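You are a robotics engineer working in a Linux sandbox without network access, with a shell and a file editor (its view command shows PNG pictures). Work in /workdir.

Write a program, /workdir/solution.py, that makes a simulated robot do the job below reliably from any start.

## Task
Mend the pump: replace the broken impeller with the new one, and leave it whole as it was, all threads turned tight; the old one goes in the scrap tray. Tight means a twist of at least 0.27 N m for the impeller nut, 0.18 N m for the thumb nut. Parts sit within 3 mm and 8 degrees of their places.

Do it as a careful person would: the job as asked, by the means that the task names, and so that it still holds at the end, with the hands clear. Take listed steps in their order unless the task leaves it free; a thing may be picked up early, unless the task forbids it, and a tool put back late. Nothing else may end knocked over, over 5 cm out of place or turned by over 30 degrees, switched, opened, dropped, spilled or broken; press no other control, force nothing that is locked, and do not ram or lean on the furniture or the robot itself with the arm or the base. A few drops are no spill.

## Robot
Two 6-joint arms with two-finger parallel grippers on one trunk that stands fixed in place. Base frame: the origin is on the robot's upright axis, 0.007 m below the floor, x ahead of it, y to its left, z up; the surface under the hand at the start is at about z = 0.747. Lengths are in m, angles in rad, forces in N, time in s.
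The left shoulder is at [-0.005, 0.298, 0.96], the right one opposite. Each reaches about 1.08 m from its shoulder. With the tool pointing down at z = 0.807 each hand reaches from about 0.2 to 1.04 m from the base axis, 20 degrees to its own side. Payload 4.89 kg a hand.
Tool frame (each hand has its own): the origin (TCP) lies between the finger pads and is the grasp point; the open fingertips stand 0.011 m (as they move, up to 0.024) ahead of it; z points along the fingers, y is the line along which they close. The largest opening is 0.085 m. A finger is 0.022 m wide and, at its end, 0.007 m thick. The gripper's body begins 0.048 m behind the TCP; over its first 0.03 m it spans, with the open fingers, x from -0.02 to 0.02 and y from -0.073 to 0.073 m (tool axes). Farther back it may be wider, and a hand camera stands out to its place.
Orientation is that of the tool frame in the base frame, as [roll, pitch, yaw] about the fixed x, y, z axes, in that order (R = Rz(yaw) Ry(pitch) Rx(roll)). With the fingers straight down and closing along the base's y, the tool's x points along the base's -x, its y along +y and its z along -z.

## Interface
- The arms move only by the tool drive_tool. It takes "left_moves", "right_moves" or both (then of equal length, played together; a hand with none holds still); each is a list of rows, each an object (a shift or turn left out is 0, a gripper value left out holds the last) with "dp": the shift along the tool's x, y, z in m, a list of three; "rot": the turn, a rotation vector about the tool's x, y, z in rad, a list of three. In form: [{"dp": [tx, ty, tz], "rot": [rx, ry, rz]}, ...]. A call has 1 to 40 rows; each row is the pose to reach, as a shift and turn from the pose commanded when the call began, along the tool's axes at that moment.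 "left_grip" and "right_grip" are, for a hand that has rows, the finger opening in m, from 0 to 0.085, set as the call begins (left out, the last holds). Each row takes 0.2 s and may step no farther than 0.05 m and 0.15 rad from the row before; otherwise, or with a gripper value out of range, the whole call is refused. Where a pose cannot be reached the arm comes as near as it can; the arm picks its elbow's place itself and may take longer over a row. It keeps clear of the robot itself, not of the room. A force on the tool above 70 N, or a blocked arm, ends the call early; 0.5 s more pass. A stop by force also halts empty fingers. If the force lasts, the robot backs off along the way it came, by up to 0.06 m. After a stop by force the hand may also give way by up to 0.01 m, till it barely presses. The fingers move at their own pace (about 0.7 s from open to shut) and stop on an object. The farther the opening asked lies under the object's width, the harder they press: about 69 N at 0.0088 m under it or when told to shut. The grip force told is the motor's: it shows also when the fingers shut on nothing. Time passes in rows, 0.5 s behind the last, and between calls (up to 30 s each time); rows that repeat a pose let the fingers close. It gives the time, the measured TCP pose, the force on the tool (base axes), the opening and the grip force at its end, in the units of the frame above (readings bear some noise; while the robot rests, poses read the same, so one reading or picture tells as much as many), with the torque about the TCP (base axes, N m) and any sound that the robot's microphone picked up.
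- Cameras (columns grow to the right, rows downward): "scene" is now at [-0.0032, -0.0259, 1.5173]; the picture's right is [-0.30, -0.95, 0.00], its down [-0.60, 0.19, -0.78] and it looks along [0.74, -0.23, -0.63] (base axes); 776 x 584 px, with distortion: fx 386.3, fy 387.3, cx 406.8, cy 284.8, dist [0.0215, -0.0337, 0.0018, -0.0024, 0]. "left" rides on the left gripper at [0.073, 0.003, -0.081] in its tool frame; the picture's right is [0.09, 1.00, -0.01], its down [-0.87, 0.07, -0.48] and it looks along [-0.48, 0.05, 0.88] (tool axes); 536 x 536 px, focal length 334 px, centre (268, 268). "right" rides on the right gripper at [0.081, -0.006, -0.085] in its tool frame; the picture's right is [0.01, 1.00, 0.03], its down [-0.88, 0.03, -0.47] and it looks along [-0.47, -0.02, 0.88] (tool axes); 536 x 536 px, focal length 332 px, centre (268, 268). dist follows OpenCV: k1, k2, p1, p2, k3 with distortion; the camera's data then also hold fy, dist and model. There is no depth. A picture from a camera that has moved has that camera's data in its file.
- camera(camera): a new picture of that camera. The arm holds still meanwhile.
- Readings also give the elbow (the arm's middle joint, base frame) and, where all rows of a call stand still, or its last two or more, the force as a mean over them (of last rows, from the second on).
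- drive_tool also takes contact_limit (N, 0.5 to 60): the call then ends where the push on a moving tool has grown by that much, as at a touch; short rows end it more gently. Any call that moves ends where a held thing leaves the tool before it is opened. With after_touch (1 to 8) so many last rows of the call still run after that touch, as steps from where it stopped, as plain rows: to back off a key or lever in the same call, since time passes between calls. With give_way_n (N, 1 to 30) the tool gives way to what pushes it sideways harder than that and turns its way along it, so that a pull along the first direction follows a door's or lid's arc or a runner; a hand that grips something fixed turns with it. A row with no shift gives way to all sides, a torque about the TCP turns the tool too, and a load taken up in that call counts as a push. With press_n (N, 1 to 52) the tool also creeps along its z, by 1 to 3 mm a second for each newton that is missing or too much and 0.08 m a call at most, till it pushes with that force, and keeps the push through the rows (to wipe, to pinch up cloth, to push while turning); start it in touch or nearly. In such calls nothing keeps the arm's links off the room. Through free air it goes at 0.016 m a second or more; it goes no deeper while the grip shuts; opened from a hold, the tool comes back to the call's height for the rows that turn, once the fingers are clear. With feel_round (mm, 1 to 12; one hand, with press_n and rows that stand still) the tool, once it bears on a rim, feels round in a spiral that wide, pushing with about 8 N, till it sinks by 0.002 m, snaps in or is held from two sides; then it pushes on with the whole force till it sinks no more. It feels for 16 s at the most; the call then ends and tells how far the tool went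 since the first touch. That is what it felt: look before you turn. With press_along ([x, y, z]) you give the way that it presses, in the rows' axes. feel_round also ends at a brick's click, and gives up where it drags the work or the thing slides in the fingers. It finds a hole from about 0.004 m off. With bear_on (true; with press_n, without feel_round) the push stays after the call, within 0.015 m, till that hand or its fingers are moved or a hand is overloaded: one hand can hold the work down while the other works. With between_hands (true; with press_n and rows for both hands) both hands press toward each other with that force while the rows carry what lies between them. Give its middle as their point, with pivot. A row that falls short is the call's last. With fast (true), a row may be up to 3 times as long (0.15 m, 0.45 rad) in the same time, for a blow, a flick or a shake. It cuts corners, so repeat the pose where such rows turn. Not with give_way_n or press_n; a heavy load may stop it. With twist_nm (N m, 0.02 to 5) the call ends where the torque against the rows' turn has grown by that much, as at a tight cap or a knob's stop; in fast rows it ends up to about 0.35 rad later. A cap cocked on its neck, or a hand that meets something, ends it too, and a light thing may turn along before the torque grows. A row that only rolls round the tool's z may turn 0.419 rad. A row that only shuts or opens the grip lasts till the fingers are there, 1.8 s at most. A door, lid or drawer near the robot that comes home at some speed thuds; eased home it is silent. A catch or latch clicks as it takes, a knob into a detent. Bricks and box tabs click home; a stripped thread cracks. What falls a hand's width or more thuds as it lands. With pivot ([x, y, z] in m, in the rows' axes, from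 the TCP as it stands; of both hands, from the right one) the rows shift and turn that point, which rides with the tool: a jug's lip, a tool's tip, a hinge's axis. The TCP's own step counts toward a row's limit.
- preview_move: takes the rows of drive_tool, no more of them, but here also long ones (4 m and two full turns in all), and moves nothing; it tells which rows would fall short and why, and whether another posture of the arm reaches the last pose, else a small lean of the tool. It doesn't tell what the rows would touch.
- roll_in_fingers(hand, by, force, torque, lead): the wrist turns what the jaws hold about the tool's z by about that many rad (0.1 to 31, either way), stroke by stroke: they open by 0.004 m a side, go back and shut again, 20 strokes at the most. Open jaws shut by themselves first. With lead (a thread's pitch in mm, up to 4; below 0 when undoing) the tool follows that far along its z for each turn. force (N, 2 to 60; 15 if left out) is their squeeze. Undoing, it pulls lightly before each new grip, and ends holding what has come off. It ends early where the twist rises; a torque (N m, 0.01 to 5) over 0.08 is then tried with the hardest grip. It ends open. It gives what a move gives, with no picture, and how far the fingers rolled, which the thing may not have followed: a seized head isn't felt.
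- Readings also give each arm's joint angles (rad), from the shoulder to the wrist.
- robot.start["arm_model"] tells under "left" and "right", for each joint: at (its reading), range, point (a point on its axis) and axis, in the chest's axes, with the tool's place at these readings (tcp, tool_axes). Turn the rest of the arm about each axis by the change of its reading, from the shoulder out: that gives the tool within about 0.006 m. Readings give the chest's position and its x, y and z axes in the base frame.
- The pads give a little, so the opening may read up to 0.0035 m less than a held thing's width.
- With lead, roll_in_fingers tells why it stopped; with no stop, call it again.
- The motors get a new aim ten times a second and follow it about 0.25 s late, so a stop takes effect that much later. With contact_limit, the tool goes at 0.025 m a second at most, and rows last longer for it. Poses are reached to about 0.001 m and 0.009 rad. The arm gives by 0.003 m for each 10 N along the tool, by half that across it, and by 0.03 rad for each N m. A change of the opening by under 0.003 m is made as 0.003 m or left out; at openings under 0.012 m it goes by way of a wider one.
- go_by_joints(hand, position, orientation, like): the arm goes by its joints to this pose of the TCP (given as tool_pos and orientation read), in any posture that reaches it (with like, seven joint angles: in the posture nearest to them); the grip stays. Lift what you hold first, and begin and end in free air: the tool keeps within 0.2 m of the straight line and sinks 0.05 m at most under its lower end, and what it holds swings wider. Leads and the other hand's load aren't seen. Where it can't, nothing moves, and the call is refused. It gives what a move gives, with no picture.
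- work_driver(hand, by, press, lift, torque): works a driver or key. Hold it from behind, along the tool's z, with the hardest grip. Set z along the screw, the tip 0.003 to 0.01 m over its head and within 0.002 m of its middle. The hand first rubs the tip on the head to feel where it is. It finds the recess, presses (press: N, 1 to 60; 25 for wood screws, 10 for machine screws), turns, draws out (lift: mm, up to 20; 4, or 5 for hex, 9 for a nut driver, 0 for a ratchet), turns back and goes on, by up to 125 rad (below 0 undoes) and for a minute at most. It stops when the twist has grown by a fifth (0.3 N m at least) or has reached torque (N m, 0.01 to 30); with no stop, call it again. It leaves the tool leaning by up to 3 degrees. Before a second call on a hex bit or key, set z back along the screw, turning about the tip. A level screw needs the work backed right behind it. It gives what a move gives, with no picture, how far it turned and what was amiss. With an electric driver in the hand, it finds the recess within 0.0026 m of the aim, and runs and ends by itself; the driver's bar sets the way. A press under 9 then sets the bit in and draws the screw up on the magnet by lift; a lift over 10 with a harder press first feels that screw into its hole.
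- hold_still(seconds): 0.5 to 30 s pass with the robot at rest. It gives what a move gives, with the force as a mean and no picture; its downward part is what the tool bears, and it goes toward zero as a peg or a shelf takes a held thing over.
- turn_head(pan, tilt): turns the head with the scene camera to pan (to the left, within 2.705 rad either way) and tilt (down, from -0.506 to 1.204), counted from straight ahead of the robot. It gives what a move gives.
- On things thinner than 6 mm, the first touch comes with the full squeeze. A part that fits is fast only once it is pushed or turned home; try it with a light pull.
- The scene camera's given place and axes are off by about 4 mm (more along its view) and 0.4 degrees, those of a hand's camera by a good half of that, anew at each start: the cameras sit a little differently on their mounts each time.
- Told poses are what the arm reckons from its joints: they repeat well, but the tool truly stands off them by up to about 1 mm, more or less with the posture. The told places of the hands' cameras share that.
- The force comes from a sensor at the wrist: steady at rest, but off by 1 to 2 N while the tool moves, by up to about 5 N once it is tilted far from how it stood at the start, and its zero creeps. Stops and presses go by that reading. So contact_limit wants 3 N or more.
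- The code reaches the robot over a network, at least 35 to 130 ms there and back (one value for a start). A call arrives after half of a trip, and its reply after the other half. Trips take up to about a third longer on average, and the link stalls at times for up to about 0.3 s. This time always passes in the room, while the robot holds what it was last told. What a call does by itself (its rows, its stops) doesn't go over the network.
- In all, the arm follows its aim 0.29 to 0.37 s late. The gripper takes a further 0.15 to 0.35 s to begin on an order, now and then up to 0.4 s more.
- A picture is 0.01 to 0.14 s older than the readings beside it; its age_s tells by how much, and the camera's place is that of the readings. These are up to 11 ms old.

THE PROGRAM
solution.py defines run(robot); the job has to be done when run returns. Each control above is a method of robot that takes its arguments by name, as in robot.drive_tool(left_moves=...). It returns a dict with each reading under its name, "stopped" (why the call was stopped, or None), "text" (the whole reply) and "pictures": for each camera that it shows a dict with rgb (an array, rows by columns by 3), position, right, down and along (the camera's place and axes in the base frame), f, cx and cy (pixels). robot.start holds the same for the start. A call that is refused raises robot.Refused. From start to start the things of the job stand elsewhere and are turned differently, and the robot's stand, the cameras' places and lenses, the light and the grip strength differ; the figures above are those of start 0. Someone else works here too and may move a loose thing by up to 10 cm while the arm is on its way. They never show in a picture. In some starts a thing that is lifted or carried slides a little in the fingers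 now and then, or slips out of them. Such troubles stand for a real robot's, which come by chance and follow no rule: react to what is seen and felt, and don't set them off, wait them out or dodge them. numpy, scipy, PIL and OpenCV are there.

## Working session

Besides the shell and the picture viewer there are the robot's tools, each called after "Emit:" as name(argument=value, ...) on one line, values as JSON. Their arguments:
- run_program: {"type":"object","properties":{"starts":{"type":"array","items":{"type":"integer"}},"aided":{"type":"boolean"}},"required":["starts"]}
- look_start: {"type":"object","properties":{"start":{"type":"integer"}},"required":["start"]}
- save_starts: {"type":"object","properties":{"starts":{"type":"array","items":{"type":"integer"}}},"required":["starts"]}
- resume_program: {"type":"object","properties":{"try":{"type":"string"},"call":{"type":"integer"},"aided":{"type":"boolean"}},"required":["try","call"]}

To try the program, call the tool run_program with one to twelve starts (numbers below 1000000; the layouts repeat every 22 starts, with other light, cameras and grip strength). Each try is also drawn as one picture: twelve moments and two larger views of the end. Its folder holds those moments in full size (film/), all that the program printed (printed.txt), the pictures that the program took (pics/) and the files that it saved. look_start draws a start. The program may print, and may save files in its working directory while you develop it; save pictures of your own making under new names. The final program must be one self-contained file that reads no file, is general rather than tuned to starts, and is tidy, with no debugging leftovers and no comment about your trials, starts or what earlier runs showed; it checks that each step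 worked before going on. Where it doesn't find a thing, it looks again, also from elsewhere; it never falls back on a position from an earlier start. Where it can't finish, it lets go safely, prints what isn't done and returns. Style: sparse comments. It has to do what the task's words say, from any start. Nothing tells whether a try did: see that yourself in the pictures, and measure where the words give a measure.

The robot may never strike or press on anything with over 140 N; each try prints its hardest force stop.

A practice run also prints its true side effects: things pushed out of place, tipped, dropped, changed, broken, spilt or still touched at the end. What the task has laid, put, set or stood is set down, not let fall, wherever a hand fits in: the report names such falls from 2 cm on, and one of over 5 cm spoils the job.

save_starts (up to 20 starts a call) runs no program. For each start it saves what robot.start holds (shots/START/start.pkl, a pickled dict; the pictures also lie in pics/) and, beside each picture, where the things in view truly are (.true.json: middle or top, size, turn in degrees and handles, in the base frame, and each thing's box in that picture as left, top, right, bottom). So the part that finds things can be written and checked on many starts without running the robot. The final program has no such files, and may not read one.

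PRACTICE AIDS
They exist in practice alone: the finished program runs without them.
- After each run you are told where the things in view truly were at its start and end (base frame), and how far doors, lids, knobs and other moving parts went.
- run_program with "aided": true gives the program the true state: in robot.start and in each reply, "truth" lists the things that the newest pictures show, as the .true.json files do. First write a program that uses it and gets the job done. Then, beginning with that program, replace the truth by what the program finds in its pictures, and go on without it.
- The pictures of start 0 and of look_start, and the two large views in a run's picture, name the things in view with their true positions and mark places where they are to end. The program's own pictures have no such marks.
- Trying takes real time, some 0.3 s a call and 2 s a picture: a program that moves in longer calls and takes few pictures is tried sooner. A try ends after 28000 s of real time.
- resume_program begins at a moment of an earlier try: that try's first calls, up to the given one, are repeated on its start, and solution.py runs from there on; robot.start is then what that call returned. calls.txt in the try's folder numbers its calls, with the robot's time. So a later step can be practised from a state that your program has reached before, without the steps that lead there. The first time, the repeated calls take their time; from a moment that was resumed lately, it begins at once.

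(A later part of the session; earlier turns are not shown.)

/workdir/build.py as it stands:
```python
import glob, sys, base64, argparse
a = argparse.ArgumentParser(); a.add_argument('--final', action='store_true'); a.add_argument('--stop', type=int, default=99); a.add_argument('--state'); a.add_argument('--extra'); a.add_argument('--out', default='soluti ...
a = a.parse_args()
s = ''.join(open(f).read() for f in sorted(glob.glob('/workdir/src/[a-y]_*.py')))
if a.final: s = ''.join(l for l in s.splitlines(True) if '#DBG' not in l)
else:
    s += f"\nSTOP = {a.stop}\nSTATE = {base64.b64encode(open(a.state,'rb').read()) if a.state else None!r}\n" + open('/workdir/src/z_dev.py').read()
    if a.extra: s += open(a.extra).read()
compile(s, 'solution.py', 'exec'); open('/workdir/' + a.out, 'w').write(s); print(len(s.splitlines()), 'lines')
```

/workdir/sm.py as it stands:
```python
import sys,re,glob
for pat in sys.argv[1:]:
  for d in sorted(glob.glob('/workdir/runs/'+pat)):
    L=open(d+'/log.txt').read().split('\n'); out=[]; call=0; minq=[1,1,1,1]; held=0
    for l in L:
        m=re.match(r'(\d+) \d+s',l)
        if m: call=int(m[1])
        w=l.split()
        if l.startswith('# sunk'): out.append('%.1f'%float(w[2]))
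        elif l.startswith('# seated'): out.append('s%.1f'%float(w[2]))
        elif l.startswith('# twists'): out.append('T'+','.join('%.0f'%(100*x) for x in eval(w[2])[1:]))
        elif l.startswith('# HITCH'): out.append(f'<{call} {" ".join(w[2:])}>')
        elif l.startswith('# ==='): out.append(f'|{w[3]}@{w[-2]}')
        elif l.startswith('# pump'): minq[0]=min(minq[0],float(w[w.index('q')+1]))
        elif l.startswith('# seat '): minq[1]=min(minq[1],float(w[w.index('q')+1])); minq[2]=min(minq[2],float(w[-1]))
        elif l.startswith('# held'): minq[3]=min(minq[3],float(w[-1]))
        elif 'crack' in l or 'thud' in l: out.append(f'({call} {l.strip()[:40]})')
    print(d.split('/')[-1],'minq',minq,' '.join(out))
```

```bash
cd /workdir && cat src/b_shapes.py src/c_vision.py src/d_parts.py
```

```text
class Pose(namedtuple('Pose', 'pos rot scale', defaults=(np.eye(3), 1.0))):
    def world(self, points):
        return self.pos + self.scale * np.asarray(points) @ self.rot.T

    def local(self, points):
        return (points - self.pos) @ self.rot / self.scale

    def moved(self, by):
        return Pose(self.pos + by[:3], turned(by[3:]) @ self.rot, self.scale)

    def turned(self, yaw):
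        return self._replace(rot=spin(yaw) @ self.rot)

    def carrying(self, inner):
        return Pose(self.world(inner.pos), self.rot @ inner.rot, self.scale * inner.scale)

    def relative(self, other):
        return Pose(self.local(other.pos), self.rot.T @ other.rot, other.scale / self.scale)

    @property
    def yaw(self):
        return heading(np.cross(self.rot[:, 1], UP))


FREEDOMS = np.diag([MM, MM, MM, 0.02, 0.02, 0.02])


class Shape:
    """Upright cylinders (y, radius, foot, top), circular edges (y, radius, height) and straight edges, in mm."""

    def __init__(self, cylinders, circles=(), lines=()):
        self.cylinders = np.array(cylinders, float).reshape(-1, 4) * MM
        self.circles = np.array(circles, float).reshape(-1, 3) * MM
        self.lines = np.array(lines, float).reshape(-1, 2, 3) * MM
        self.top = self.cylinders[:, 3].max()
        self.radius = (np.abs(self.cylinders[:, 0]) + self.cylinders[:, 1]).max()

    def plus(self, other, seat):
        _, y, z = seat
        return Shape(np.r_[self.cylinders, other.cylinders + [y, 0, z, z]] / MM,
                     np.r_[self.circles, other.circles + [y, 0, z]] / MM, self.lines / MM)

    def outline(self, eye):
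        points, tangents = [], []
        for y, r, z in np.r_[self.circles, self.cylinders[:, [0, 1, 2]], self.cylinders[:, [0, 1, 3]]]:
            radial = ring(int(np.clip(r / MM * 4, 20, 90)))
            points.append([0, y, z] + r * radial)
            tangents.append(np.cross(UP, radial))
        for y, r, foot, top in self.cylinders:
            away = np.array([eye[0], eye[1] - y, 0.0])
            heights = np.arange(foot + 1.5 * MM, top - MM, 1.5 * MM)[:, None]
            if norm(away) > 1.2 * r:
                for side in (-1, 1):
                    points.append([0, y, 0] + r * spin(side * np.arccos(r / norm(away))) @ unit(away) + heights * UP)
                    tangents.append(0 * heights + UP)
        for start, end in self.lines:
            points.append(np.linspace(start, end, 12))
            tangents.append(np.tile(unit(end - start), (12, 1)))
        return np.vstack(points), np.vstack(tangents)

    def hides(self, points, eye):
        ray = eye - points + 1e-12
        a = (ray[..., :2] ** 2).sum(-1)
        hidden = np.zeros(points.shape[:-1], bool)
        for y, r, foot, top in self.cylinders:
            off = points[..., :2] - [0, y]
            b = (off * ray[..., :2]).sum(-1) / a
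            root = np.sqrt(np.maximum(b * b - ((off ** 2).sum(-1) - (r - 0.05 * MM) ** 2) / a, 0))
            low, high = (foot - points[..., 2]) / ray[..., 2], (top - points[..., 2]) / ray[..., 2]
            enter = np.maximum(np.maximum(-b - root, np.minimum(low, high)), 0)
            hidden |= np.minimum(np.minimum(root - b, np.maximum(low, high)), 1) > enter + 1e-4
        return hidden


def ring(count):
    angles = np.arange(count) * 2 * np.pi / count
    return np.stack([np.cos(angles), np.sin(angles), 0 * angles], -1)


class View:
    """A picture with its camera; a hand's picture also knows where the fingers are."""

    def __init__(self, picture, fix=np.zeros(6), tool=None, gap=0.085):
        self.rgb = cv2.GaussianBlur(picture['rgb'].astype(np.float32), (0, 0), 0.7)
        self.told = camera_pose(picture)
        self.focal = np.array([picture['f'], picture.get('fy', picture['f'])])
        self.centre = np.array([picture['cx'], picture['cy']]) - 0.5
        self.dist = np.array(picture.get('dist', np.zeros(5)), float)
        self.tool, self.gap = tool, gap
        self.blockers = []
        self.correct(fix)
        light = cv2.GaussianBlur(self.rgb.mean(2), (0, 0), 2)[..., None] + 20
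        self.slope = [cv2.Sobel(self.rgb, cv2.CV_32F, *d) / (8 * light) for d in ((1, 0), (0, 1))]
        r, g, b = np.moveaxis(np.log(self.rgb + 6), -1, 0)
        rough = cv2.GaussianBlur(np.hypot(norm(self.slope[0]), norm(self.slope[1])), (0, 0), 2.5 if tool else 1)
        self.tones = np.dstack([(r + g + b) / 3, r - g, g - b, rough])
        self.tones -= self.table_tone()

    def correct(self, fix):
        self.pos = self.told.pos + self.told.rot @ fix[:3]
        self.rot = self.told.rot @ turned(fix[3:])

    def table_tone(self):
        h, w = self.rgb.shape[:2]
        part = np.s_[:int(0.6 * h)] if self.tool else np.s_[int(0.45 * h):int(0.65 * h), w // 3:2 * w // 3]
        tones = self.tones[part].reshape(-1, 4)
        tones = tones[tones[:, 3] <= np.median(tones[:, 3])]
        return np.median(tones[tones[:, 0] >= np.median(tones[:, 0])], axis=0)

    def project(self, points):
        q = (points - self.pos) @ self.rot
        xy = q[..., :2] / np.maximum(q[..., 2:], 1e-3)
        if self.dist.any():
            k1, k2, p1, p2, k3 = self.dist
            x, y = xy[..., 0], xy[..., 1]
            r2 = np.minimum(x * x + y * y, 2.0)
            k = 1 + r2 * (k1 + r2 * (k2 + r2 * k3))
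            xy = np.stack([x * k + 2 * p1 * x * y + p2 * (r2 + 2 * x * x),
                           y * k + 2 * p2 * x * y + p1 * (r2 + 2 * y * y)], -1)
        return xy * self.focal + self.centre

    def on_plane(self, pixels, z):
        xy = (np.reshape(pixels, (-1, 1, 2)) - self.centre) / self.focal
        xy = cv2.undistortPoints(xy, np.eye(3), self.dist)[:, 0]
        rays = np.c_[xy, np.ones(len(xy))] @ self.rot.T
        return self.pos + rays * (z - self.pos[2]) / np.minimum(rays[:, 2:], -1e-3)

    def sample(self, image, pixels):
        flat = pixels.reshape(-1, 2).astype(np.float32)
        rows = np.resize(flat, (len(flat) // 1024 + 1, 1024, 2))
        values = cv2.remap(image, rows, None, cv2.INTER_LINEAR, borderMode=cv2.BORDER_CONSTANT)
        return values.reshape(len(rows) * 1024, -1)[:len(flat)].reshape(pixels.shape[:-1] + image.shape[2:])

    def shows(self, points, bodies=()):
        pixels = self.project(points)
        seen = ((pixels > 4) & (pixels < np.array(self.rgb.shape[1::-1]) - 5)).all(-1)
        for shape, pose in list(bodies) + self.blockers:
            seen &= ~shape.hides(pose.local(points), pose.local(self.pos))
        if self.tool:
            eye, local = self.tool.local(self.pos), self.tool.local(points)
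            for low, high in finger_boxes(self.gap):
                a, b = (low - local) / (eye - local + 1e-12), (high - local) / (eye - local + 1e-12)
                seen &= np.maximum(np.minimum(a, b).max(-1), 0) > np.minimum(np.maximum(a, b).min(-1), 1)
        return seen

    def edges(self, shape, pose):
        """The visible edge points of a shape, in its own frame, with their normals in the picture."""
        points, tangents = shape.outline(pose.local(self.pos))
        seen = self.shows(pose.world(points), [(shape, pose)])
        points, tangents = points[seen], tangents[seen]
        along = self.project(pose.world(points + 1e-4 * tangents)) - self.project(pose.world(points))
        return points, unit(along[:, ::-1] * [1, -1])

    def edge_score(self, pixels, normals):
        gx, gy = (self.sample(g, pixels) for g in self.slope)
        across = norm(gx * normals[..., :1] + gy * normals[..., 1:])
        along = norm(gx * normals[..., 1:] - gy * normals[..., :1])
        return np.maximum(across - along, 0) / (across + 0.06)

    def nearest_edges(self, pixels, normals, reach):
        """How far along each normal the picture's edge lies, and how clear it is."""
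        steps = np.arange(-reach - 1, reach + 1.01, 0.5)
        line = pixels[:, None] + steps[:, None] * normals[:, None]
        side = (normals[:, ::-1] * [1, -1])[:, None]
        colours = sum(self.sample(self.rgb, line + k * side) for k in (-1, 0, 1)) / 3
        slope = norm(colours[:, 2:] - colours[:, :-2]) / (colours.mean((1, 2))[:, None] + 20)
        before, mid, after = slope[:, :-2], slope[:, 1:-1], slope[:, 2:]
        steps = steps[2:-2]
        merit = ((mid >= before) & (mid > after)) * mid / (mid + 0.1)
        best = np.arange(len(mid)), (merit * np.exp(-(steps / reach) ** 2)).argmax(1)
        offset = steps[best[1]] + 0.25 * ((after - before) / np.maximum(2 * mid - before - after, 1e-6))[best]
        return np.clip(offset, -reach, reach), np.clip((merit[best] - 0.17) / 0.25, 0, 1)

    def tint(self, points):
        """Brightness, redness, yellowness and roughness at these places, against the table's."""
        return self.sample(self.tones, self.project(points))


def camera_pose(picture):
    u, _, vt = np.linalg.svd(np.array([picture['right'], picture['down'], picture['along']], float).T)
    return Pose(np.array(picture['position'], float), u @ vt)


def tip_length(gap):
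    return float(np.interp(gap, [0, 0.01, 0.02, 0.026, 0.04, 0.06, 0.085],
                           [0.024, 0.0244, 0.0243, 0.0239, 0.0226, 0.0191, 0.0113]))


def finger_boxes(gap):
    tip, half = tip_length(gap), gap / 2
    boxes = [([-0.04, -0.075, -0.07], [0.022, 0.075, -0.046])]
    for wide, inner, outer, end in ((0.0125, -0.001, 0.009, 0.001), (0.0125, 0.0, 0.016, -0.008),
                                    (0.021, -0.002, 0.04, -0.034)):
        boxes.append(([-wide, half + inner, -0.05], [wide, half + outer, tip + end]))
        boxes.append(([-wide, -half - outer, -0.05], [wide, -half - inner, tip + end]))
    return np.array(boxes)


def match(view, shape, pose, reach):
    points, normals = view.edges(shape, pose)
    if len(points) < 12:
        return np.zeros((0, 3)), np.zeros((0, 2)), np.zeros((0, 2)), np.zeros(0)
    pixels = view.project(pose.world(points))
    offset, weight = view.nearest_edges(pixels, normals, reach)
    return points, normals, pixels + offset[:, None] * normals, weight


def misfit(view, pose, matched):
    points, normals, found, _ = matched
    return ((view.project(pose.world(points)) - found) * normals).sum(1)


def quality(view, shape, pose):
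    """The share of a shape's visible outline that the picture bears out."""
    matched = match(view, shape, pose, 3)
    return float((matched[3] * (np.abs(misfit(view, pose, matched)) < 1.2)).sum() / max(len(matched[3]), 25))


def support(view, shape, pose):
    points, normals = view.edges(shape, pose)
    return view.edge_score(view.project(pose.world(points)), normals).mean() if len(points) >= 12 else 0.0


def refine(view, shape, pose, free, reaches=(4, 3, 2.5, 2)):
    """Fit a pose to the picture's edges; each row of free is a shift and turn that may change."""
    for reach in reaches:
        matched = match(view, shape, pose, reach)
        if matched[3].sum() < 8:
            break
        pose = pose.moved(least_squares(
            lambda x: np.r_[matched[3] * misfit(view, pose.moved(x @ free), matched), 0.1 * x],
            np.zeros(len(free)), loss='cauchy', f_scale=0.2 * reach, max_nfev=12).x @ free)
    return pose


def search(view, shape, pose, reach, yaws=(0.0,)):
    """The level shift and turn of a pose that puts most of the outline on edges."""
    pixel = norm(pose.pos + UP * shape.top - view.pos) / view.focal[0]
    shifts = grid(reach, max(1.5 * pixel, reach / 60)).reshape(-1, 3)
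    best = (-1.0, pose)
    for yaw in yaws:
        trial = pose.moved([0, 0, 0, 0, 0, yaw])
        points, normals = view.edges(shape, trial)
        if len(points) >= 12:
            some = np.s_[::1 + len(points) // 160]
            score = view.edge_score(view.project(trial.world(points[some]) + shifts[:, None]), normals[some]).mean(1)
            if score.max() > best[0]:
                best = (score.max(), trial.moved([*shifts[score.argmax()], 0, 0, 0]))
    return best[1]


def track(view, shape, pose, reach=5 * MM, yaws=None):
    """Find an upright shape near a pose; with yaws, its turn too."""
    pose = search(view, shape, pose, reach, (0.0,) if yaws is None else yaws)
    pose = refine(view, shape, pose, FREEDOMS[[0, 1] if yaws is None else [0, 1, 5]])
    return pose, quality(view, shape, pose)




class Kind(namedtuple('Kind', 'name shape blob colour grip depth pitch torque press', defaults=(0,) * 5)):
    """colour: ranges of brightness, redness, yellowness and roughness; grip: the width of what the fingers take;
    depth: how far the fingertips go below the top; press: the push that keeps the pump still under the torque."""

    def likeness(self, tint):
        low, high = np.array(self.colour, float).T[:, :tint.shape[-1]]
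        inside = np.minimum((tint - low) / (0.5 * abs(low) + 0.03), (high - tint) / (0.5 * abs(high) + 0.03))
        return np.clip(inside + 0.5, 0, 1).prod(-1)


STUD = 62.5
ANY = (-9, 9)
EARS = [[(x, side * y, 111) for x, y in edge] for side in (-1, 1) for edge in
        (((-12.4, 58), (-12.4, 70)), ((-6, 76.3), (6, 76.3)), ((12.4, 58), (12.4, 70)))]
BODY = Shape([(0, 56.5, 101.9, 111), (0, 38.4, 112, 116.2), (0, 10.9, 116.2, 122.3), (0, 3.8, 122.3, 159),
              (STUD, 2.85, 111.3, 148.3), (-STUD, 2.85, 111.3, 148.3)], [(0, 47.35, 112)], EARS)
WHEEL = Shape([(0, 28.3, 0, 2.3), (0, 9.9, 2.3, 22)], [(0, 4.4, 22)])
LID = Shape([(0, 46.3, 0, 23.6), (0, 21, 31.2, 53.4), (STUD, 9.9, 0, 26.3), (-STUD, 9.9, 0, 26.3)],
            [(0, 17.05, 53.4), (STUD, 5.05, 26.3), (-STUD, 5.05, 26.3)])
THUMB = Kind('thumb nut', Shape([(0, 8.1, 0, 5.5), (0, 12.2, 5.5, 18)], [(0, 3.2, 18)]), 0.013,
             [ANY, (0.48, 9), (-0.5, 0.9), ANY], 0.0255, 0.009, 1.0 * MM, 0.18, 20)
BRASS = Kind('impeller nut', Shape([(0, 12.25, 0, 12)], [(0, 4.2, 12)]), 0.013,
             [ANY, (0.05, 0.85), (0.35, 9), ANY], 0.025, 0.009, 1.25 * MM, 0.27, 32)
WASHER = Kind('washer', Shape([(0, 12.7, 0, 3.1)], [(0, 4.9, 3.1)]), 0.013,
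              [ANY, (0.01, 0.34), (-0.3, 0.3), (0.03, 9)], 0.0255, 0.005)
OLD = Kind('broken impeller', WHEEL, 0.028, [(-9, -0.45), (0.24, 0.9), (-0.2, 0.9), ANY], 0.02, 0.008)
NEW = Kind('new impeller', WHEEL, 0.028, [(-1.7, 9), (0.01, 0.28), (-0.25, 0.25), (0.03, 9)], 0.02, 0.008)
COVER = Kind('cover', LID, 0.048, [(-9, -0.65), (0.02, 0.32), (-0.25, 0.22), ANY], 0.042, 0.016)
TRAY = Kind('scrap tray', None, 0.055, [ANY, (0.0, 0.75), (0.48, 9), ANY])


def blurred(image, sigma):
    return cv2.GaussianBlur(image.astype(np.float32), (0, 0), sigma, borderType=cv2.BORDER_CONSTANT)


class Plan:
    """A picture laid onto a level plane, with its colours taken against the bare table nearby."""

    def __init__(self, view, z):
        reach, self.step = (0.3, 2 * MM) if view.tool else (0.75, 3 * MM)
        self.cells = view.on_plane(view.centre, z)[0] + grid(reach, self.step)
        self.seen = view.shows(self.cells)
        tint = self.tint = view.tint(self.cells)
        for limits in ([0.8, 0.2, 0.2, 0.06], [0.6, 0.1, 0.12, 0.03]):
            self.bare = self.seen & (np.abs(self.tint) < limits).all(-1)
            wide = 0.04 / self.step
            self.tint = tint - blurred(tint * self.bare[..., None], wide) / (blurred(self.bare, wide)[..., None] + 0.01)

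    def spots(self, kind, count=8):
        """Likely places of a kind of thing, as (score, place), the best first."""
        like = kind.likeness(self.tint) * self.seen
        size = kind.blob / self.step
        around = blurred(self.bare, 2 * size + 0.01 / self.step) / (blurred(self.seen, 2 * size + 0.01 / self.step) + 0.01)
        score = (blurred(like, 0.6 * size) - 1.2 * blurred(like, 1.8 * size)) * (around + 0.1)
        peaks = (score == cv2.dilate(score, np.ones((2 * int(size) + 1,) * 2))) & (score > 0.02)
        return sorted(zip(score[peaks], self.cells[peaks]), key=lambda spot: -spot[0])[:count]


def colour_match(view, kind, pose):
    """How well the part's widest face shows its colour."""
    _, radius, _, top = kind.shape.cylinders[kind.shape.cylinders[:, 1].argmax()]
    points = pose.world(0.72 * radius * ring(24) + top * UP)
    points = points[view.shows(points)]
    return float(kind.likeness(view.tint(points)[:, :3]).mean()) if len(points) else 0.0


def pumps_seen(view, table):
    """Poses of whatever shows as two red nuts with a dark cover between them, the likeliest first."""
    found = []
    for (one, a), (other, b) in combinations(Plan(view, table + 0.146).spots(THUMB), 2):
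        middle, line = (a + b) / 2, (a - b) * np.sign(a[1] - b[1] + 1e-9)
        if 0.095 < norm(line) < 0.15 and np.median(view.tint(middle + 0.025 * ring(12))[:, 0]) < -0.5:
            found.append((min(one, other), Pose(at(middle, table), spin(heading(line) - np.pi / 2), 0.96)))
    return [pose for _, pose in sorted(found, key=lambda pair: -pair[0])]


def pump_turn(views, shape, poses):
    """The turn of these poses of the pump that fits its ears and its blue outlet best."""
    def ears(turn):
        scores = []
        for view, pose in zip(views, poses):
            pose = pose.turned(turn)
            points, normals = view.edges(shape, pose)
            outer = norm(points[:, :2]) > 0.058
            scores += list(view.edge_score(view.project(pose.world(points[outer])), normals[outer]))
        return sum(scores) / max(len(scores), 40)

    def outlet(turn):
        spots = [pose.turned(turn).world([0.074, 0, 0.103] + 0.004 * ring(6)) for pose in poses]
        blue = [-tint[1] - tint[2] for view, spot in zip(views, spots) for tint in view.tint(spot)[view.shows(spot)]]
        return sum(np.maximum(blue, 0)) / max(len(blue), 3)

    best = max(np.radians(np.arange(-90, 90, 1.5)), key=ears)
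    return best + np.pi * (outlet(best + np.pi) > outlet(best) + 0.11)


def tray_seen(view, table):
    """The middle of the scrap tray, if enough of it shows."""
    plan = Plan(view, table + 0.018)
    for _, place in plan.spots(TRAY, 3):
        yellow = (TRAY.likeness(plan.tint) * plan.seen > 0.5) & (norm(plan.cells - place) < 0.14)
        _, patches, sizes, _ = cv2.connectedComponentsWithStats(
            cv2.morphologyEx(yellow.astype(np.uint8), cv2.MORPH_OPEN, np.ones((3, 3))))
        cells = plan.cells[(patches > 0) & (sizes[patches, cv2.CC_STAT_AREA] * plan.step ** 2 > 0.0012)]
        if len(cells):
            middle, sides, _ = cv2.minAreaRect(cells[:, :2].astype(np.float32))
            if 0.085 < min(sides) < 0.15 and 0.115 < max(sides) < 0.185:
                return at(middle, table)
    return None


def fit_jointly(views, shape, guesses, model, count):
    """Fit one pose to several pictures; model(x) gives the pose and further residuals."""
    x = np.zeros(count)
    for reach in (3, 3, 2.5, 2):
        matches = [match(view, shape, guess, reach) for view, guess in zip(views, guesses)]

        def residuals(x):
            pose, priors = model(x)
            return np.concatenate([m[3] * misfit(view, pose, m) for view, m in zip(views, matches)] + [priors])

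        x = least_squares(residuals, x, loss='soft_l1', f_scale=0.15 * reach, max_nfev=25).x
        guesses = [model(x)[0]] * len(views)
    return x


def calibrate(views, shape, pose, guesses):
    """The error of a hand camera's mounting and the pose of a shape of known size, from pictures all round it."""
    units = np.repeat([MM, 0.002], 3)

    def model(x):
        for view in views:
            view.correct(x[:6] * units)
        return pose.moved(x[6:] @ FREEDOMS[[0, 1, 5]]), 0.5 * x[:6]

    x = fit_jointly(views, shape, guesses, model, 9)
    return x[:6] * units, model(x)[0]
```

```bash
cd /workdir && python3 build.py && tail -5 solution.py && grep -n '^STATE\|^STOP' solution.py | cut -c1-80; cat runs/021_start2/printed.txt; ls runs/021_start2 | grep -v '^v0' | head -20; nproc
```

```text
1385 lines
_run = run
def run(robot):
    try: _run(_Spy(robot))
    except Exception:
        note(_tb.format_exc()); raise
1327:STOP = 99
1328:STATE = None
Hitch: the fingers missed the thumb nut.
The pump is mended.
calls.txt
film
film.png
log.txt
pics
printed.txt
solution.py
state10.pkl
state11.pkl
state12.pkl
state13.pkl
state14.pkl
2
```

Emit:
run_program(starts=[26,27,28,29,30,31,32,33,34,35,36,37], aided=true)

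```text
start 26: the program ran to its end; ended at 1342 s after 779 calls; force stops 0; side effects: none; picture: runs/022_start26/film.png
truly, at the start (base frame, m): spare sump pump middle [0.72, -0.238, 0.812], turned -102.0 degrees; new impeller middle [0.71, -0.455, 0.749], turned 166.0 degrees; intake cover middle [0.711, -0.236, 0.867], turned -102.0 degrees; thumb nut middle [0.723, -0.18, 0.876], turned -169.0 degrees; thumb nut middle [0.699, -0.292, 0.875], turned -102.0 degrees; scrap top [0.825, -0.015, 0.742], turned -133.0 degrees; scrap tray middle [0.825, -0.015, 0.751], turned -133.0 degrees
truly, at the end (base frame, m): spare sump pump middle [0.721, -0.238, 0.812], turned -102.0 degrees; intake cover middle [0.711, -0.235, 0.867], turned -101.0 degrees; thumb nut middle [0.723, -0.179, 0.875], turned -17.0 degrees; thumb nut middle [0.7, -0.292, 0.875], turned 45.0 degrees; broken impeller middle [0.825, -0.014, 0.753], turned -50.0 degrees; scrap top [0.826, -0.015, 0.742], turned -133.0 degrees
Hitch: the fingers landed on the new impeller.
The pump is mended.

start 27: the program ran to its end; ended at 1214 s after 674 calls; force stops 0; side effects: none; picture: runs/022_start27/film.png
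truly, at the start (base frame, m): spare sump pump middle [0.779, -0.019, 0.817], turned -88.0 degrees; new impeller middle [0.787, -0.249, 0.753], turned 6.0 degrees; intake cover middle [0.769, -0.019, 0.874], turned -88.0 degrees; thumb nut middle [0.767, 0.04, 0.882], turned 151.0 degrees; thumb nut middle [0.771, -0.078, 0.882], turned -88.0 degrees; scrap top [0.813, 0.284, 0.746], turned -106.0 degrees; scrap tray middle [0.813, 0.284, 0.755], turned -106.0 degrees
truly, at the end (base frame, m): spare sump pump middle [0.78, -0.019, 0.817], turned -90.0 degrees; impeller washer middle [0.601, 0.042, 0.744], turned 64.0 degrees; intake cover middle [0.771, -0.019, 0.874], turned -90.0 degrees; thumb nut middle [0.77, 0.04, 0.882], turned 108.0 degrees; thumb nut middle [0.771, -0.077, 0.882], turned -100.0 degrees; broken impeller middle [0.815, 0.283, 0.757], turned -51.0 degrees; scrap top [0.813, 0.284, 0.746], turned -106.0 degrees
Hitch: the washer slipped out of the fingers.
The pump is mended.

start 28: the program ran to its end; ended at 658 s after 418 calls; force stops 0; side effects: none; picture: runs/022_start28/film.png
truly, at the start (base frame, m): spare sump pump middle [0.759, -0.121, 0.819], turned -100.0 degrees; new impeller middle [0.719, -0.348, 0.756], turned -6.0 degrees; intake cover middle [0.75, -0.12, 0.875], turned -100.0 degrees; thumb nut middle [0.761, -0.063, 0.884], turned 95.0 degrees; thumb nut middle [0.74, -0.176, 0.884], turned 120.0 degrees; scrap top [0.844, 0.173, 0.75], turned -93.0 degrees; sump pump leaflet middle [0.911, -0.403, 0.877], turned -102.0 degrees; scrap tray middle [0.844, 0.173, 0.759], turned -93.0 degrees
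truly, at the end (base frame, m): 
Hitch: the fingers missed the new impeller.
Hitch: the washer has slid in the fingers.
Hitch: the washer slipped out of the fingers.
Hitch: the washer is not on its seat.
Hitch: the washer is not on its seat.
Hitch: the washer is not on its seat.
Not done: fit the washer; fit the impeller nut; fit the cover; fit the thumb nut; fit the thumb nut; leave the pump where it stood.

start 29: the program ran to its end; ended at 861 s after 540 calls; force stops 0; side effects: none; picture: runs/022_start29/film.png
truly, at the start (base frame, m): spare sump pump middle [0.786, -0.183, 0.809], turned -100.0 degrees; new impeller middle [0.746, -0.41, 0.743], turned -6.0 degrees; intake cover middle [0.776, -0.182, 0.867], turned -100.0 degrees; thumb nut middle [0.787, -0.122, 0.876], turned 133.0 degrees; thumb nut middle [0.766, -0.241, 0.877], turned 8.0 degrees; scrap top [0.863, 0.076, 0.737], turned -120.0 degrees
truly, at the end (base frame, m): 
Hitch: the impeller nut slipped out of the fingers.
Hitch: the impeller nut has slid in the fingers.
Hitch: the impeller nut has slid in the fingers.
Hitch: the impeller nut slipped out of the fingers.
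Hitch: the impeller nut has slid in the fingers.
Not done: fit the impeller nut; fit the cover; fit the thumb nut; fit the thumb nut; leave the pump where it stood.

start 30: the program ran to its end; ended at 1017 s after 617 calls; force stops 0; side effects: none; picture: runs/022_start30/film.png
truly, at the start (base frame, m): spare sump pump middle [0.669, -0.182, 0.816], turned -103.0 degrees; new impeller middle [0.652, -0.403, 0.751], turned 59.0 degrees; intake cover middle [0.659, -0.18, 0.873], turned -103.0 degrees; impeller nut middle [0.659, -0.18, 0.888], turned -47.0 degrees; thumb nut middle [0.672, -0.122, 0.882], turned 141.0 degrees; thumb nut middle [0.647, -0.238, 0.882], turned -113.0 degrees; scrap top [0.801, 0.092, 0.745], turned -91.0 degrees; scrap tray middle [0.801, 0.092, 0.754], turned -91.0 degrees; sump pump leaflet middle [0.862, -0.493, 0.865], turned -89.0 degrees
truly, at the end (base frame, m): spare sump pump middle [0.669, -0.182, 0.816], turned -103.0 degrees; intake cover middle [0.659, -0.18, 0.873], turned -102.0 degrees; thumb nut middle [0.672, -0.122, 0.881], turned -120.0 degrees; thumb nut middle [0.646, -0.238, 0.881], turned 8.0 degrees; broken impeller middle [0.802, 0.09, 0.755], turned -57.0 degrees; scrap top [0.801, 0.092, 0.745], turned -91.0 degrees
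The pump is mended.

start 31: the program ran to its end; ended at 1182 s after 683 calls; force stops 0; side effects: none; picture: runs/022_start31/film.png
truly, at the start (base frame, m): spare sump pump middle [0.773, -0.12, 0.808], turned -97.0 degrees; new impeller middle [0.746, -0.349, 0.744], turned -7.0 degrees; intake cover middle [0.764, -0.119, 0.865], turned -97.0 degrees; impeller nut middle [0.764, -0.119, 0.879], turned -24.0 degrees; thumb nut middle [0.771, -0.061, 0.873], turned 82.0 degrees; thumb nut middle [0.757, -0.177, 0.873], turned -97.0 degrees; scrap top [0.876, 0.178, 0.738], turned -69.0 degrees
truly, at the end (base frame, m): spare sump pump middle [0.773, -0.12, 0.808], turned -97.0 degrees; impeller washer middle [0.445, -0.13, 0.735], turned -56.0 degrees; intake cover middle [0.764, -0.119, 0.864], turned -97.0 degrees; thumb nut middle [0.771, -0.061, 0.873], turned 149.0 degrees; thumb nut middle [0.757, -0.177, 0.873], turned -5.0 degrees; broken impeller middle [0.876, 0.177, 0.748], turned -53.0 degrees; scrap top [0.876, 0.178, 0.738], turned -69.0 degrees
Hitch: the washer slipped out of the fingers.
The pump is mended.

start 32: the program ran to its end; ended at 1297 s after 730 calls; force stops 0; side effects: none; picture: runs/022_start32/film.png
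truly, at the start (base frame, m): spare sump pump middle [0.845, 0.003, 0.822], turned -100.0 degrees; new impeller middle [0.823, -0.315, 0.754], turned 0.0 degrees; intake cover middle [0.835, 0.005, 0.882], turned -100.0 degrees; thumb nut middle [0.846, 0.066, 0.891], turned -100.0 degrees; thumb nut middle [0.824, -0.057, 0.892], turned -75.0 degrees; scrap top [0.805, 0.2, 0.747], turned -81.0 degrees
truly, at the end (base frame, m): spare sump pump middle [0.853, 0.001, 0.822], turned -104.0 degrees; intake cover middle [0.844, 0.003, 0.882], turned -105.0 degrees; impeller nut middle [0.844, 0.003, 0.896], turned -74.0 degrees; thumb nut middle [0.859, 0.064, 0.891], turned -164.0 degrees; thumb nut middle [0.828, -0.057, 0.891], turned -102.0 degrees; broken impeller middle [0.806, 0.2, 0.758], turned -24.0 degrees; scrap top [0.805, 0.2, 0.747], turned -81.0 degrees
The pump is mended.

start 33: the program ran to its end; ended at 1009 s after 608 calls; force stops 0; side effects: none; picture: runs/022_start33/film.png
truly, at the start (base frame, m): spare sump pump middle [0.658, -0.206, 0.818], turned -102.0 degrees; new impeller middle [0.615, -0.441, 0.75], turned -18.0 degrees; intake cover middle [0.649, -0.204, 0.877], turned -102.0 degrees; impeller nut middle [0.649, -0.204, 0.893], turned 135.0 degrees; thumb nut middle [0.661, -0.143, 0.885], turned -102.0 degrees; thumb nut middle [0.636, -0.264, 0.886], turned 8.0 degrees; scrap top [0.765, 0.02, 0.742], turned -72.0 degrees; sump pump leaflet middle [0.842, -0.519, 0.87], turned -111.0 degrees
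truly, at the end (base frame, m): spare sump pump middle [0.658, -0.206, 0.818], turned -101.0 degrees; intake cover middle [0.648, -0.204, 0.877], turned -101.0 degrees; impeller nut middle [0.649, -0.204, 0.891], turned -98.0 degrees; thumb nut middle [0.661, -0.143, 0.885], turned -21.0 degrees; thumb nut middle [0.636, -0.265, 0.885], turned 73.0 degrees; broken impeller middle [0.767, 0.021, 0.753], turned -52.0 degrees; scrap top [0.765, 0.02, 0.742], turned -72.0 degrees
The pump is mended.

start 34: the program ran to its end; ended at 1558 s after 1093 calls; force stops 0; side effects: none; picture: runs/022_start34/film.png
truly, at the start (base frame, m): spare sump pump middle [0.721, 0.025, 0.814], turned -91.0 degrees; new impeller middle [0.716, -0.205, 0.747], turned 3.0 degrees; intake cover middle [0.711, 0.025, 0.873], turned -91.0 degrees; impeller nut middle [0.711, 0.025, 0.888], turned -27.0 degrees; thumb nut middle [0.712, 0.086, 0.881], turned -10.0 degrees; thumb nut middle [0.71, -0.037, 0.881], turned -91.0 degrees; scrap top [0.766, 0.324, 0.74], turned -108.0 degrees; scrap tray middle [0.766, 0.324, 0.75], turned -108.0 degrees
truly, at the end (base frame, m): spare sump pump middle [0.722, 0.024, 0.814], turned -92.0 degrees; new impeller middle [0.712, 0.025, 0.867], turned 90.0 degrees; impeller washer middle [0.712, 0.024, 0.88], turned -99.0 degrees; intake cover middle [0.513, 0.218, 0.762], turned -88.0 degrees; impeller nut middle [0.712, 0.025, 0.887], turned 89.0 degrees; thumb nut middle [0.502, 0.026, 0.745], turned 22.0 degrees; thumb nut middle [0.546, 0.086, 0.745], turned -51.0 degrees; broken impeller middle [0.769, 0.324, 0.751], turned -13.0 degrees; scrap top [0.767, 0.324, 0.74], turned -108.0 degrees
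Hitch: the thumb nut slipped out of the fingers.
Hitch: the impeller nut slipped out of the fingers.
Hitch: the washer slipped out of the fingers.
Hitch: the impeller nut does not get tight.
Hitch: the impeller nut does not get tight.
Hitch: the impeller nut does not get tight.
Hitch: the impeller nut does not get tight.
Hitch: the impeller nut does not get tight.
Not done: fit the impeller nut; fit the cover; fit the thumb nut; fit the thumb nut; leave the pump where it stood.

start 35: the program ran to its end; ended at 1459 s after 986 calls; force stops 0; side effects: none; picture: runs/022_start35/film.png
truly, at the start (base frame, m): spare sump pump middle [0.868, -0.057, 0.826], turned -91.0 degrees; new impeller middle [0.907, -0.295, 0.758], turned -84.0 degrees; intake cover middle [0.858, -0.057, 0.886], turned -91.0 degrees; thumb nut middle [0.859, 0.005, 0.895], turned 50.0 degrees; thumb nut middle [0.856, -0.119, 0.894], turned -91.0 degrees; scrap top [0.911, 0.256, 0.75], turned -96.0 degrees; scrap tray middle [0.911, 0.256, 0.759], turned -96.0 degrees
truly, at the end (base frame, m): spare sump pump middle [0.809, -0.07, 0.826], turned -87.0 degrees; new impeller middle [0.799, -0.071, 0.88], turned -175.0 degrees; intake cover middle [0.658, 0.107, 0.773], turned -94.0 degrees; impeller nut middle [0.799, -0.07, 0.9], turned 98.0 degrees; thumb nut middle [0.589, -0.069, 0.756], turned 30.0 degrees; thumb nut middle [0.607, -0.142, 0.756], turned -121.0 degrees; broken impeller middle [0.912, 0.257, 0.762], turned -63.0 degrees; scrap top [0.911, 0.256, 0.75], turned -96.0 degrees
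Hitch: there is no free place on the table.
Hitch: the impeller nut slipped out of the fingers.
Hitch: the impeller nut does not get tight.
Hitch: the impeller nut does not get tight.
Hitch: the impeller nut does not get tight.
Hitch: the impeller nut does not get tight.
Not done: fit the impeller nut; fit the cover; fit the thumb nut; fit the thumb nut; leave the pump where it stood.

start 36: the program ran to its end; ended at 1405 s after 1034 calls; force stops 0; side effects: none; picture: runs/022_start36/film.png
truly, at the start (base frame, m): spare sump pump middle [0.704, -0.061, 0.813], turned -88.0 degrees; new impeller middle [0.74, -0.252, 0.747], turned -82.0 degrees; intake cover middle [0.694, -0.062, 0.87], turned -88.0 degrees; thumb nut middle [0.692, -0.001, 0.879], turned -4.0 degrees; thumb nut middle [0.696, -0.122, 0.88], turned -132.0 degrees; scrap top [0.759, 0.218, 0.74], turned -118.0 degrees; scrap tray middle [0.759, 0.218, 0.749], turned -118.0 degrees
truly, at the end (base frame, m): spare sump pump middle [0.706, -0.063, 0.813], turned -87.0 degrees; new impeller middle [0.697, -0.063, 0.865], turned 136.0 degrees; intake cover middle [0.488, -0.238, 0.762], turned -91.0 degrees; impeller nut middle [0.696, -0.063, 0.884], turned -166.0 degrees; thumb nut middle [0.483, -0.061, 0.745], turned 15.0 degrees; thumb nut middle [0.536, -0.113, 0.745], turned -91.0 degrees; broken impeller middle [0.76, 0.22, 0.751], turned -54.0 degrees; scrap top [0.759, 0.218, 0.74], turned -118.0 degrees
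Hitch: the impeller nut does not get tight.
Hitch: the impeller nut does not get tight.
Hitch: the impeller nut does not get tight.
Hitch: the impeller nut does not get tight.
Hitch: the impeller nut does not get tight.
Not done: fit the impeller nut; fit the cover; fit the thumb nut; fit the thumb nut; leave the pump where it stood.

start 37: the program ran to its end; ended at 1010 s after 615 calls; force stops 0; side effects: none; picture: runs/022_start37/film.png
truly, at the start (base frame, m): spare sump pump middle [0.742, 0.161, 0.809], turned -81.0 degrees; new impeller middle [0.783, -0.073, 0.746], turned 12.0 degrees; intake cover middle [0.733, 0.159, 0.864], turned -81.0 degrees; impeller nut middle [0.733, 0.159, 0.879], turned 64.0 degrees; thumb nut middle [0.724, 0.216, 0.872], turned -81.0 degrees; thumb nut middle [0.742, 0.103, 0.872], turned -81.0 degrees; scrap top [0.761, 0.44, 0.74], turned -74.0 degrees; scrap tray middle [0.761, 0.44, 0.749], turned -74.0 degrees
truly, at the end (base frame, m): spare sump pump middle [0.742, 0.161, 0.809], turned -81.0 degrees; intake cover middle [0.733, 0.159, 0.864], turned -81.0 degrees; impeller nut middle [0.733, 0.159, 0.877], turned 41.0 degrees; thumb nut middle [0.724, 0.216, 0.872], turned 51.0 degrees; thumb nut middle [0.742, 0.103, 0.872], turned 77.0 degrees; broken impeller middle [0.762, 0.442, 0.75], turned -14.0 degrees; scrap top [0.761, 0.44, 0.74], turned -74.0 degrees
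The pump is mended.
```

```bash
cd /workdir && python3 sm.py '022_*' | cut -c1-1100; cat lg.sh; cat sv.py; cat dv.py; df -h /workdir | tail -1
```

```text
022_start26 minq [0.734, 0.728, 0.98, 0.713] |1@27 |2@80 |3@138 |4@158 |5@219 |6@242 |7@284 <296 the fingers landed on the new impeller> 2.4 2.1 10.8 s-0.1 |8@341 1.6 1.9 0.6 5.3 0.6 10.8 s0.0 |9@423 3.8 T46,46 |10@519 10.5 s-0.1 |11@545 3.8 T34,31 |12@648 3.8 T27,18,35,26,27,41,29 |13@744 |14@777
022_start27 minq [0.699, 0.477, 0.926, 0.683] |1@27 |2@81 |3@133 |4@153 |5@211 |6@231 |7@275 10.9 s0.1 |8@317 (332 > heard: thud) <332 the washer slipped out of the fingers> |9@344 4.0 T59,56 |10@448 11.3 s0.1 |11@482 4.1 T36,25,33,33 |12@563 0.6 0.1 0.6 4.4 T28,32,39 |13@672 |14@672
022_start28 minq [0.558, 0.476, 0.964, 0.556] |1@27 |2@86 |3@144 |4@167 |5@219 |6@239 |7@285 <296 the fingers missed the new impeller> 11.1 s-0.3 |8@337 <359 the washer has slid in the fingers> (384 > heard: thud) <384 the washer slipped out of the fingers> <395 the washer is not on its seat> <405 the washer is not on its seat> <415 the washer is not on its seat>
022_start29 minq [0.748, 0.558, 0.0, 0.536] |1@27 |2@85 |3@138 |4@161 |5@222 |6@245 |7@287 11.3 s-0.2 |8@330 10.7 s0.5 |9@379 <394 the impeller nut slipped out of the fingers> <445 the impeller nut has slid in the fingers> <473 the impeller nut has slid in the fingers> (499 > heard: thud) <499 the impeller nut slipped out of the fingers> <528 the impeller nut has slid in the fingers>
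022_start30 minq [0.708, 0.707, 0.861, 0.595] |1@27 |2@73 |3@121 |4@141 |5@192 |6@212 |7@252 10.4 s0.4 |8@293 10.9 s0.0 |9@325 4.3 T56,67 |10@410 10.6 s0.2 |11@438 4.5 T35,30,32 |12@530 4.9 T31,33 |13@614 |14@614
022_start31 minq [0.721, 0.434, 0.949, 0.639] |1@27 |2@85 |3@142 |4@164 |5@226 |6@249 |7@292 10.6 s0.1 |8@335 <354 the washer slipped out of the fingers> |9@367 2.6 T39,43,50,52 |10@483 10.9 s0.6 |11@509 3.6 T26,28,34,40 |12@598 3.6 T26,30,32 |13@681 |14@681
022_start32 minq [0.676, 0.715, 0.949, 0.513] |1@51 |2@113 |3@174 |4@197 |5@260 |6@283 |7@310 11.1 s0.2 |8@375 10.8 s-0.2 |9@413 3.6 T54,55 |10@494 11.2 s0.3 |11@530 2.5 T34,34 |12@613 2.5 T27,33,37 |13@708 |14@729
022_start33 minq [0.749, 0.736, 0.589, 0.723] |1@27 |2@82 |3@136 |4@156 |5@197 |6@219 |7@246 10.6 s-3.3 |8@288 11.0 s-0.3 |9@323 5.1 T63,65 |10@408 10.6 s0.2 |11@439 5.0 T39,36 |12@521 4.8 T29,18,16,44,40 |13@605 |14@605
022_start34 minq [0.698, 0.535, 0.012, 0.571] |1@27 <67 the thumb nut slipped out of the fingers> |2@102 |3@154 |4@174 (216 > heard: thud) <216 the impeller nut slipped out of the fingers> |5@226 (241 > heard: thud) <241 the washer slipped out of the fingers> |6@254 |7@281 2.9 2.4 10.4 s-0.3 |8@351 10.9 s-0.2 |9@401 5.5 T16,12,14,14,14,16,16,16,18,16 T16,13,14,15,19,16,16,14,16,19 T16,11,12,13,12,16,14,14,14,14 <563 the impeller nut does not get tight> T12,12,12,14,14,17,14,14,14,17 T13,10,13,11,14,13,13,15,16,17 T16,13,16,18,15,15,16,15,15,16 <695 the impeller nut does not get tight> T14,12,12,12,16,14,14,16,18,20 T14,11,13,15,13,14,14,14,20,15 T15,13,18,13,15,15,19,16,18,17 <826 the impeller nut does not get tight> T16,13,13,14,16,16,17,16,19,17 T18,14,13,13,16,15,16,14,19,16 T15,13,11,12,14,17,14,13,16,15 <958 the impeller nut does not get tight> T15,13,15,14,15,12,16,13,16,15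 T16,10,13,15,14,13,14,14,16,14 T16,12,13,15,13,15,15,15,15,14 <1089 the impeller nut does not get tight>
022_start35 minq [0.687, 0.618, 0.0, 0.558] |1@50 |2@108 |3@175 |4@196 |5@252 |6@272 <288 there is no free place on the table> |7@324 11.1 s-0.0 |8@364 10.7 s0.3 |9@405 <418 the impeller nut slipped out of the fingers> 3.9 T20,22,23,21,24,23,21,18,21,27 T23,19,22,21,19,19,25,24,28,28 T18,18,18,20,22,22,20,16,22,24 <590 the impeller nut does not get tight> T23,17,17,17,18,21,26,25,29,27 T22,24,19,22,25,21,21,20,25,26 T24,27,20,23,22,23,25,28,29,30 <721 the impeller nut does not get tight> T20,20,20,23,21,22,23,24,29,30 T24,22,22,22,28,24,24,26,28,26 T19,19,18,19,21,19,20,21,20,25 <852 the impeller nut does not get tight> T16,16,16,22,22,21,22,26,26,23 T22,21,19,22,19,21,26,29,28,27 T22,19,24,21,25,25,21,22,27,27 <982 the impeller nut does not get tight>
022_start36 minq [0.736, 0.727, 0.898, 0.436] |1@27 |2@77 |3@125 |4@148 |5@201 |6@224 |7@269 11.0 s-0.1 |8@310 11.3 s-0.1 |9@342 4.7 T40,31,9,10,9,9,12,15,13,14 T11,8,11,10,9,17,15,16,17,19 T12,12,10,12,14,14,20,16,16,18 <504 the impeller nut does not get tight> T12,14,13,14,13,13,19,14,17,17 T11,10,16,11,13,12,13,13,12,12 T11,15,9,9,12,16,15,19,18,18 <637 the impeller nut does not get tight> T16,11,13,14,17,16,21,20,13,17 T13,12,17,15,17,16,14,16,15,19 T14,17,18,17,17,18,19,19,18,24 <768 the impeller nut does not get tight> T16,14,14,19,14,19,15,14,10,19 T12,12,14,10,12,10,14,14,14,18 T12,15,14,13,13,13,13,11,13,14 <900 the impeller nut does not get tight> T10,9,8,12,14,15,15,17,21,19 T12,8,11,12,16,17,18,22,25,24 T11,10,13,14,12,14,12,14,13,13 <1030 the impeller nut does not get tight>
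022_start37 minq [0.676, 0.709, 0.863, 0.656] |1@27 |2@77 |3@131 |4@153 |5@203 |6@223 |7@249 10.2 s0.2 |8@287 11.2 s0.4 |9@321 4.4 T45,41,39,32,31,21,9,10,11,10 |10@400 10.7 s0.6 |11@432 4.5 T30,30,32,34 |12@518 0.3 0.6 4.5 T25,25,33,38 |13@612 |14@612
#!/bin/bash
# notes of a run, twist lines joined
grep '^#' runs/$1/log.txt | grep -v '# view' | awk '/^# twist/{printf "%s@%s ",$3,$4; t=1; next} /^# left/{printf "L%s ",$3; t=1; next} {if(t)print ""; t=0; print}' | cut -c1-${2:-420}
from dv import *
# sv.py cols scale run:call,call ...
ims=[]
for a in sys.argv[3:]:
    r,c=a.split(':')
    for k in c.split(','):
        v=lv(r,int(k)); im=draw(v,[],1,text=f'{r} {k}',gain=1.3); h,w=im.shape[:2]; im=im[:536,(w-536)//2:(w-536)//2+536]
        im=cv2.copyMakeBorder(im,0,536-im.shape[0],0,536-im.shape[1],0)
        ims.append(cv2.resize(im,None,fx=float(sys.argv[2]),fy=float(sys.argv[2]),interpolation=cv2.INTER_AREA))
sheet(ims,int(sys.argv[1]))
import pickle, glob, json, os, sys
for f in sorted(glob.glob('/workdir/src/[a-d]*.py')): exec(compile(open(f).read(), f, 'exec'))
def load(path, gap=0.085, fix=np.zeros(6)):
    d = pickle.load(open(path, 'rb'))
    v = View(d['pic'], fix, Pose(d['p'], d['R']) if 'p' in d else None, d.get('gap', gap)); v.truth = d.get('truth'); v.raw = d['pic']['rgb']
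    return v
def loadpng(path, gap=0.085, fix=np.zeros(6), start=1):
    pic = json.load(open(path[:-4]+'.json')); pic['rgb'] = cv2.imread(path)[..., ::-1].copy()
    side = path[:-4].split('_')[-1]
    S = pickle.load(open(f'/workdir/shots/{start}/start.pkl', 'rb'))
    c0 = camera_pose(S['pictures'][side]); R0 = Rotation.from_euler('xyz', S[side+'_orientation']).as_matrix()
    c = camera_pose(pic)
    v = View(pic, fix, Pose(c.world(c0.local(np.array(S[side+'_tool_pos']))), c.rot @ c0.rot.T @ R0), gap); v.raw = pic['rgb']
    return v
def draw(v, items, sc=2, half=None, gain=1.5, text=''):
    im = np.clip(255*(v.raw[..., ::-1]/255.)**(1/gain), 0, 255).astype(np.uint8)
    im = cv2.resize(im, None, fx=sc, fy=sc, interpolation=cv2.INTER_CUBIC)
    allp = []
    for shape, pose in items:
        p, n = v.edges(shape, pose)
        px = (v.project(pose.world(p))+0.5)*sc-0.5; allp.append(px)
        for u in px: cv2.circle(im, tuple(np.round(u*16).astype(int)), 12, (0,255,0), -1, cv2.LINE_AA, 4)
    if half:
        a = np.vstack(allp); c = ((a.min(0)+a.max(0))/2).astype(int) if len(a) else np.array(im.shape[1::-1])//2
        im = cv2.copyMakeBorder(im, half, half, half, half, 0)[c[1]:c[1]+2*half, c[0]:c[0]+2*half].copy()
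    cv2.putText(im, text, (3, 14), 0, 0.45, (0,255,255), 1)
    return im
def sheet(ims, cols, out='/workdir/tmp/a.png'):
    ims = list(ims)
    while len(ims) % cols: ims.append(ims[0]*0)
    cv2.imwrite(out, np.vstack([np.hstack(ims[i:i+cols]) for i in range(0, len(ims), cols)]))
def lv(run, call):
    run = glob.glob(f'/workdir/runs/{run}')[0]
    P = sorted(glob.glob(run+'/v[0-9]*.pkl')); f = f'{run}/v{call:04d}.pkl'; d = pickle.load(open(f, 'rb'))
    I = sorted(glob.glob(run+'/pics/*.png'), key=lambda x: int(os.path.basename(x).split('_')[0]))[-len(P):]
    d['pic']['rgb'] = cv2.imread(I[P.index(f)])[..., ::-1].copy()
    v = View(d['pic'], d.get('fix', np.zeros(6)), Pose(d['p'], d['R']) if 'p' in d else None, d.get('gap', .085)); v.truth = d.get('truth'); v.raw = d['pic']['rgb']; v.d = d; v.file = I[P.index(f)]
    return v
def calls(run): return [int(f[-8:-4]) for f in sorted(glob.glob(f'/workdir/runs/{run}/v[0-9]*.pkl'))]
/dev/vda        252G  3.1G   79G   4% /
```

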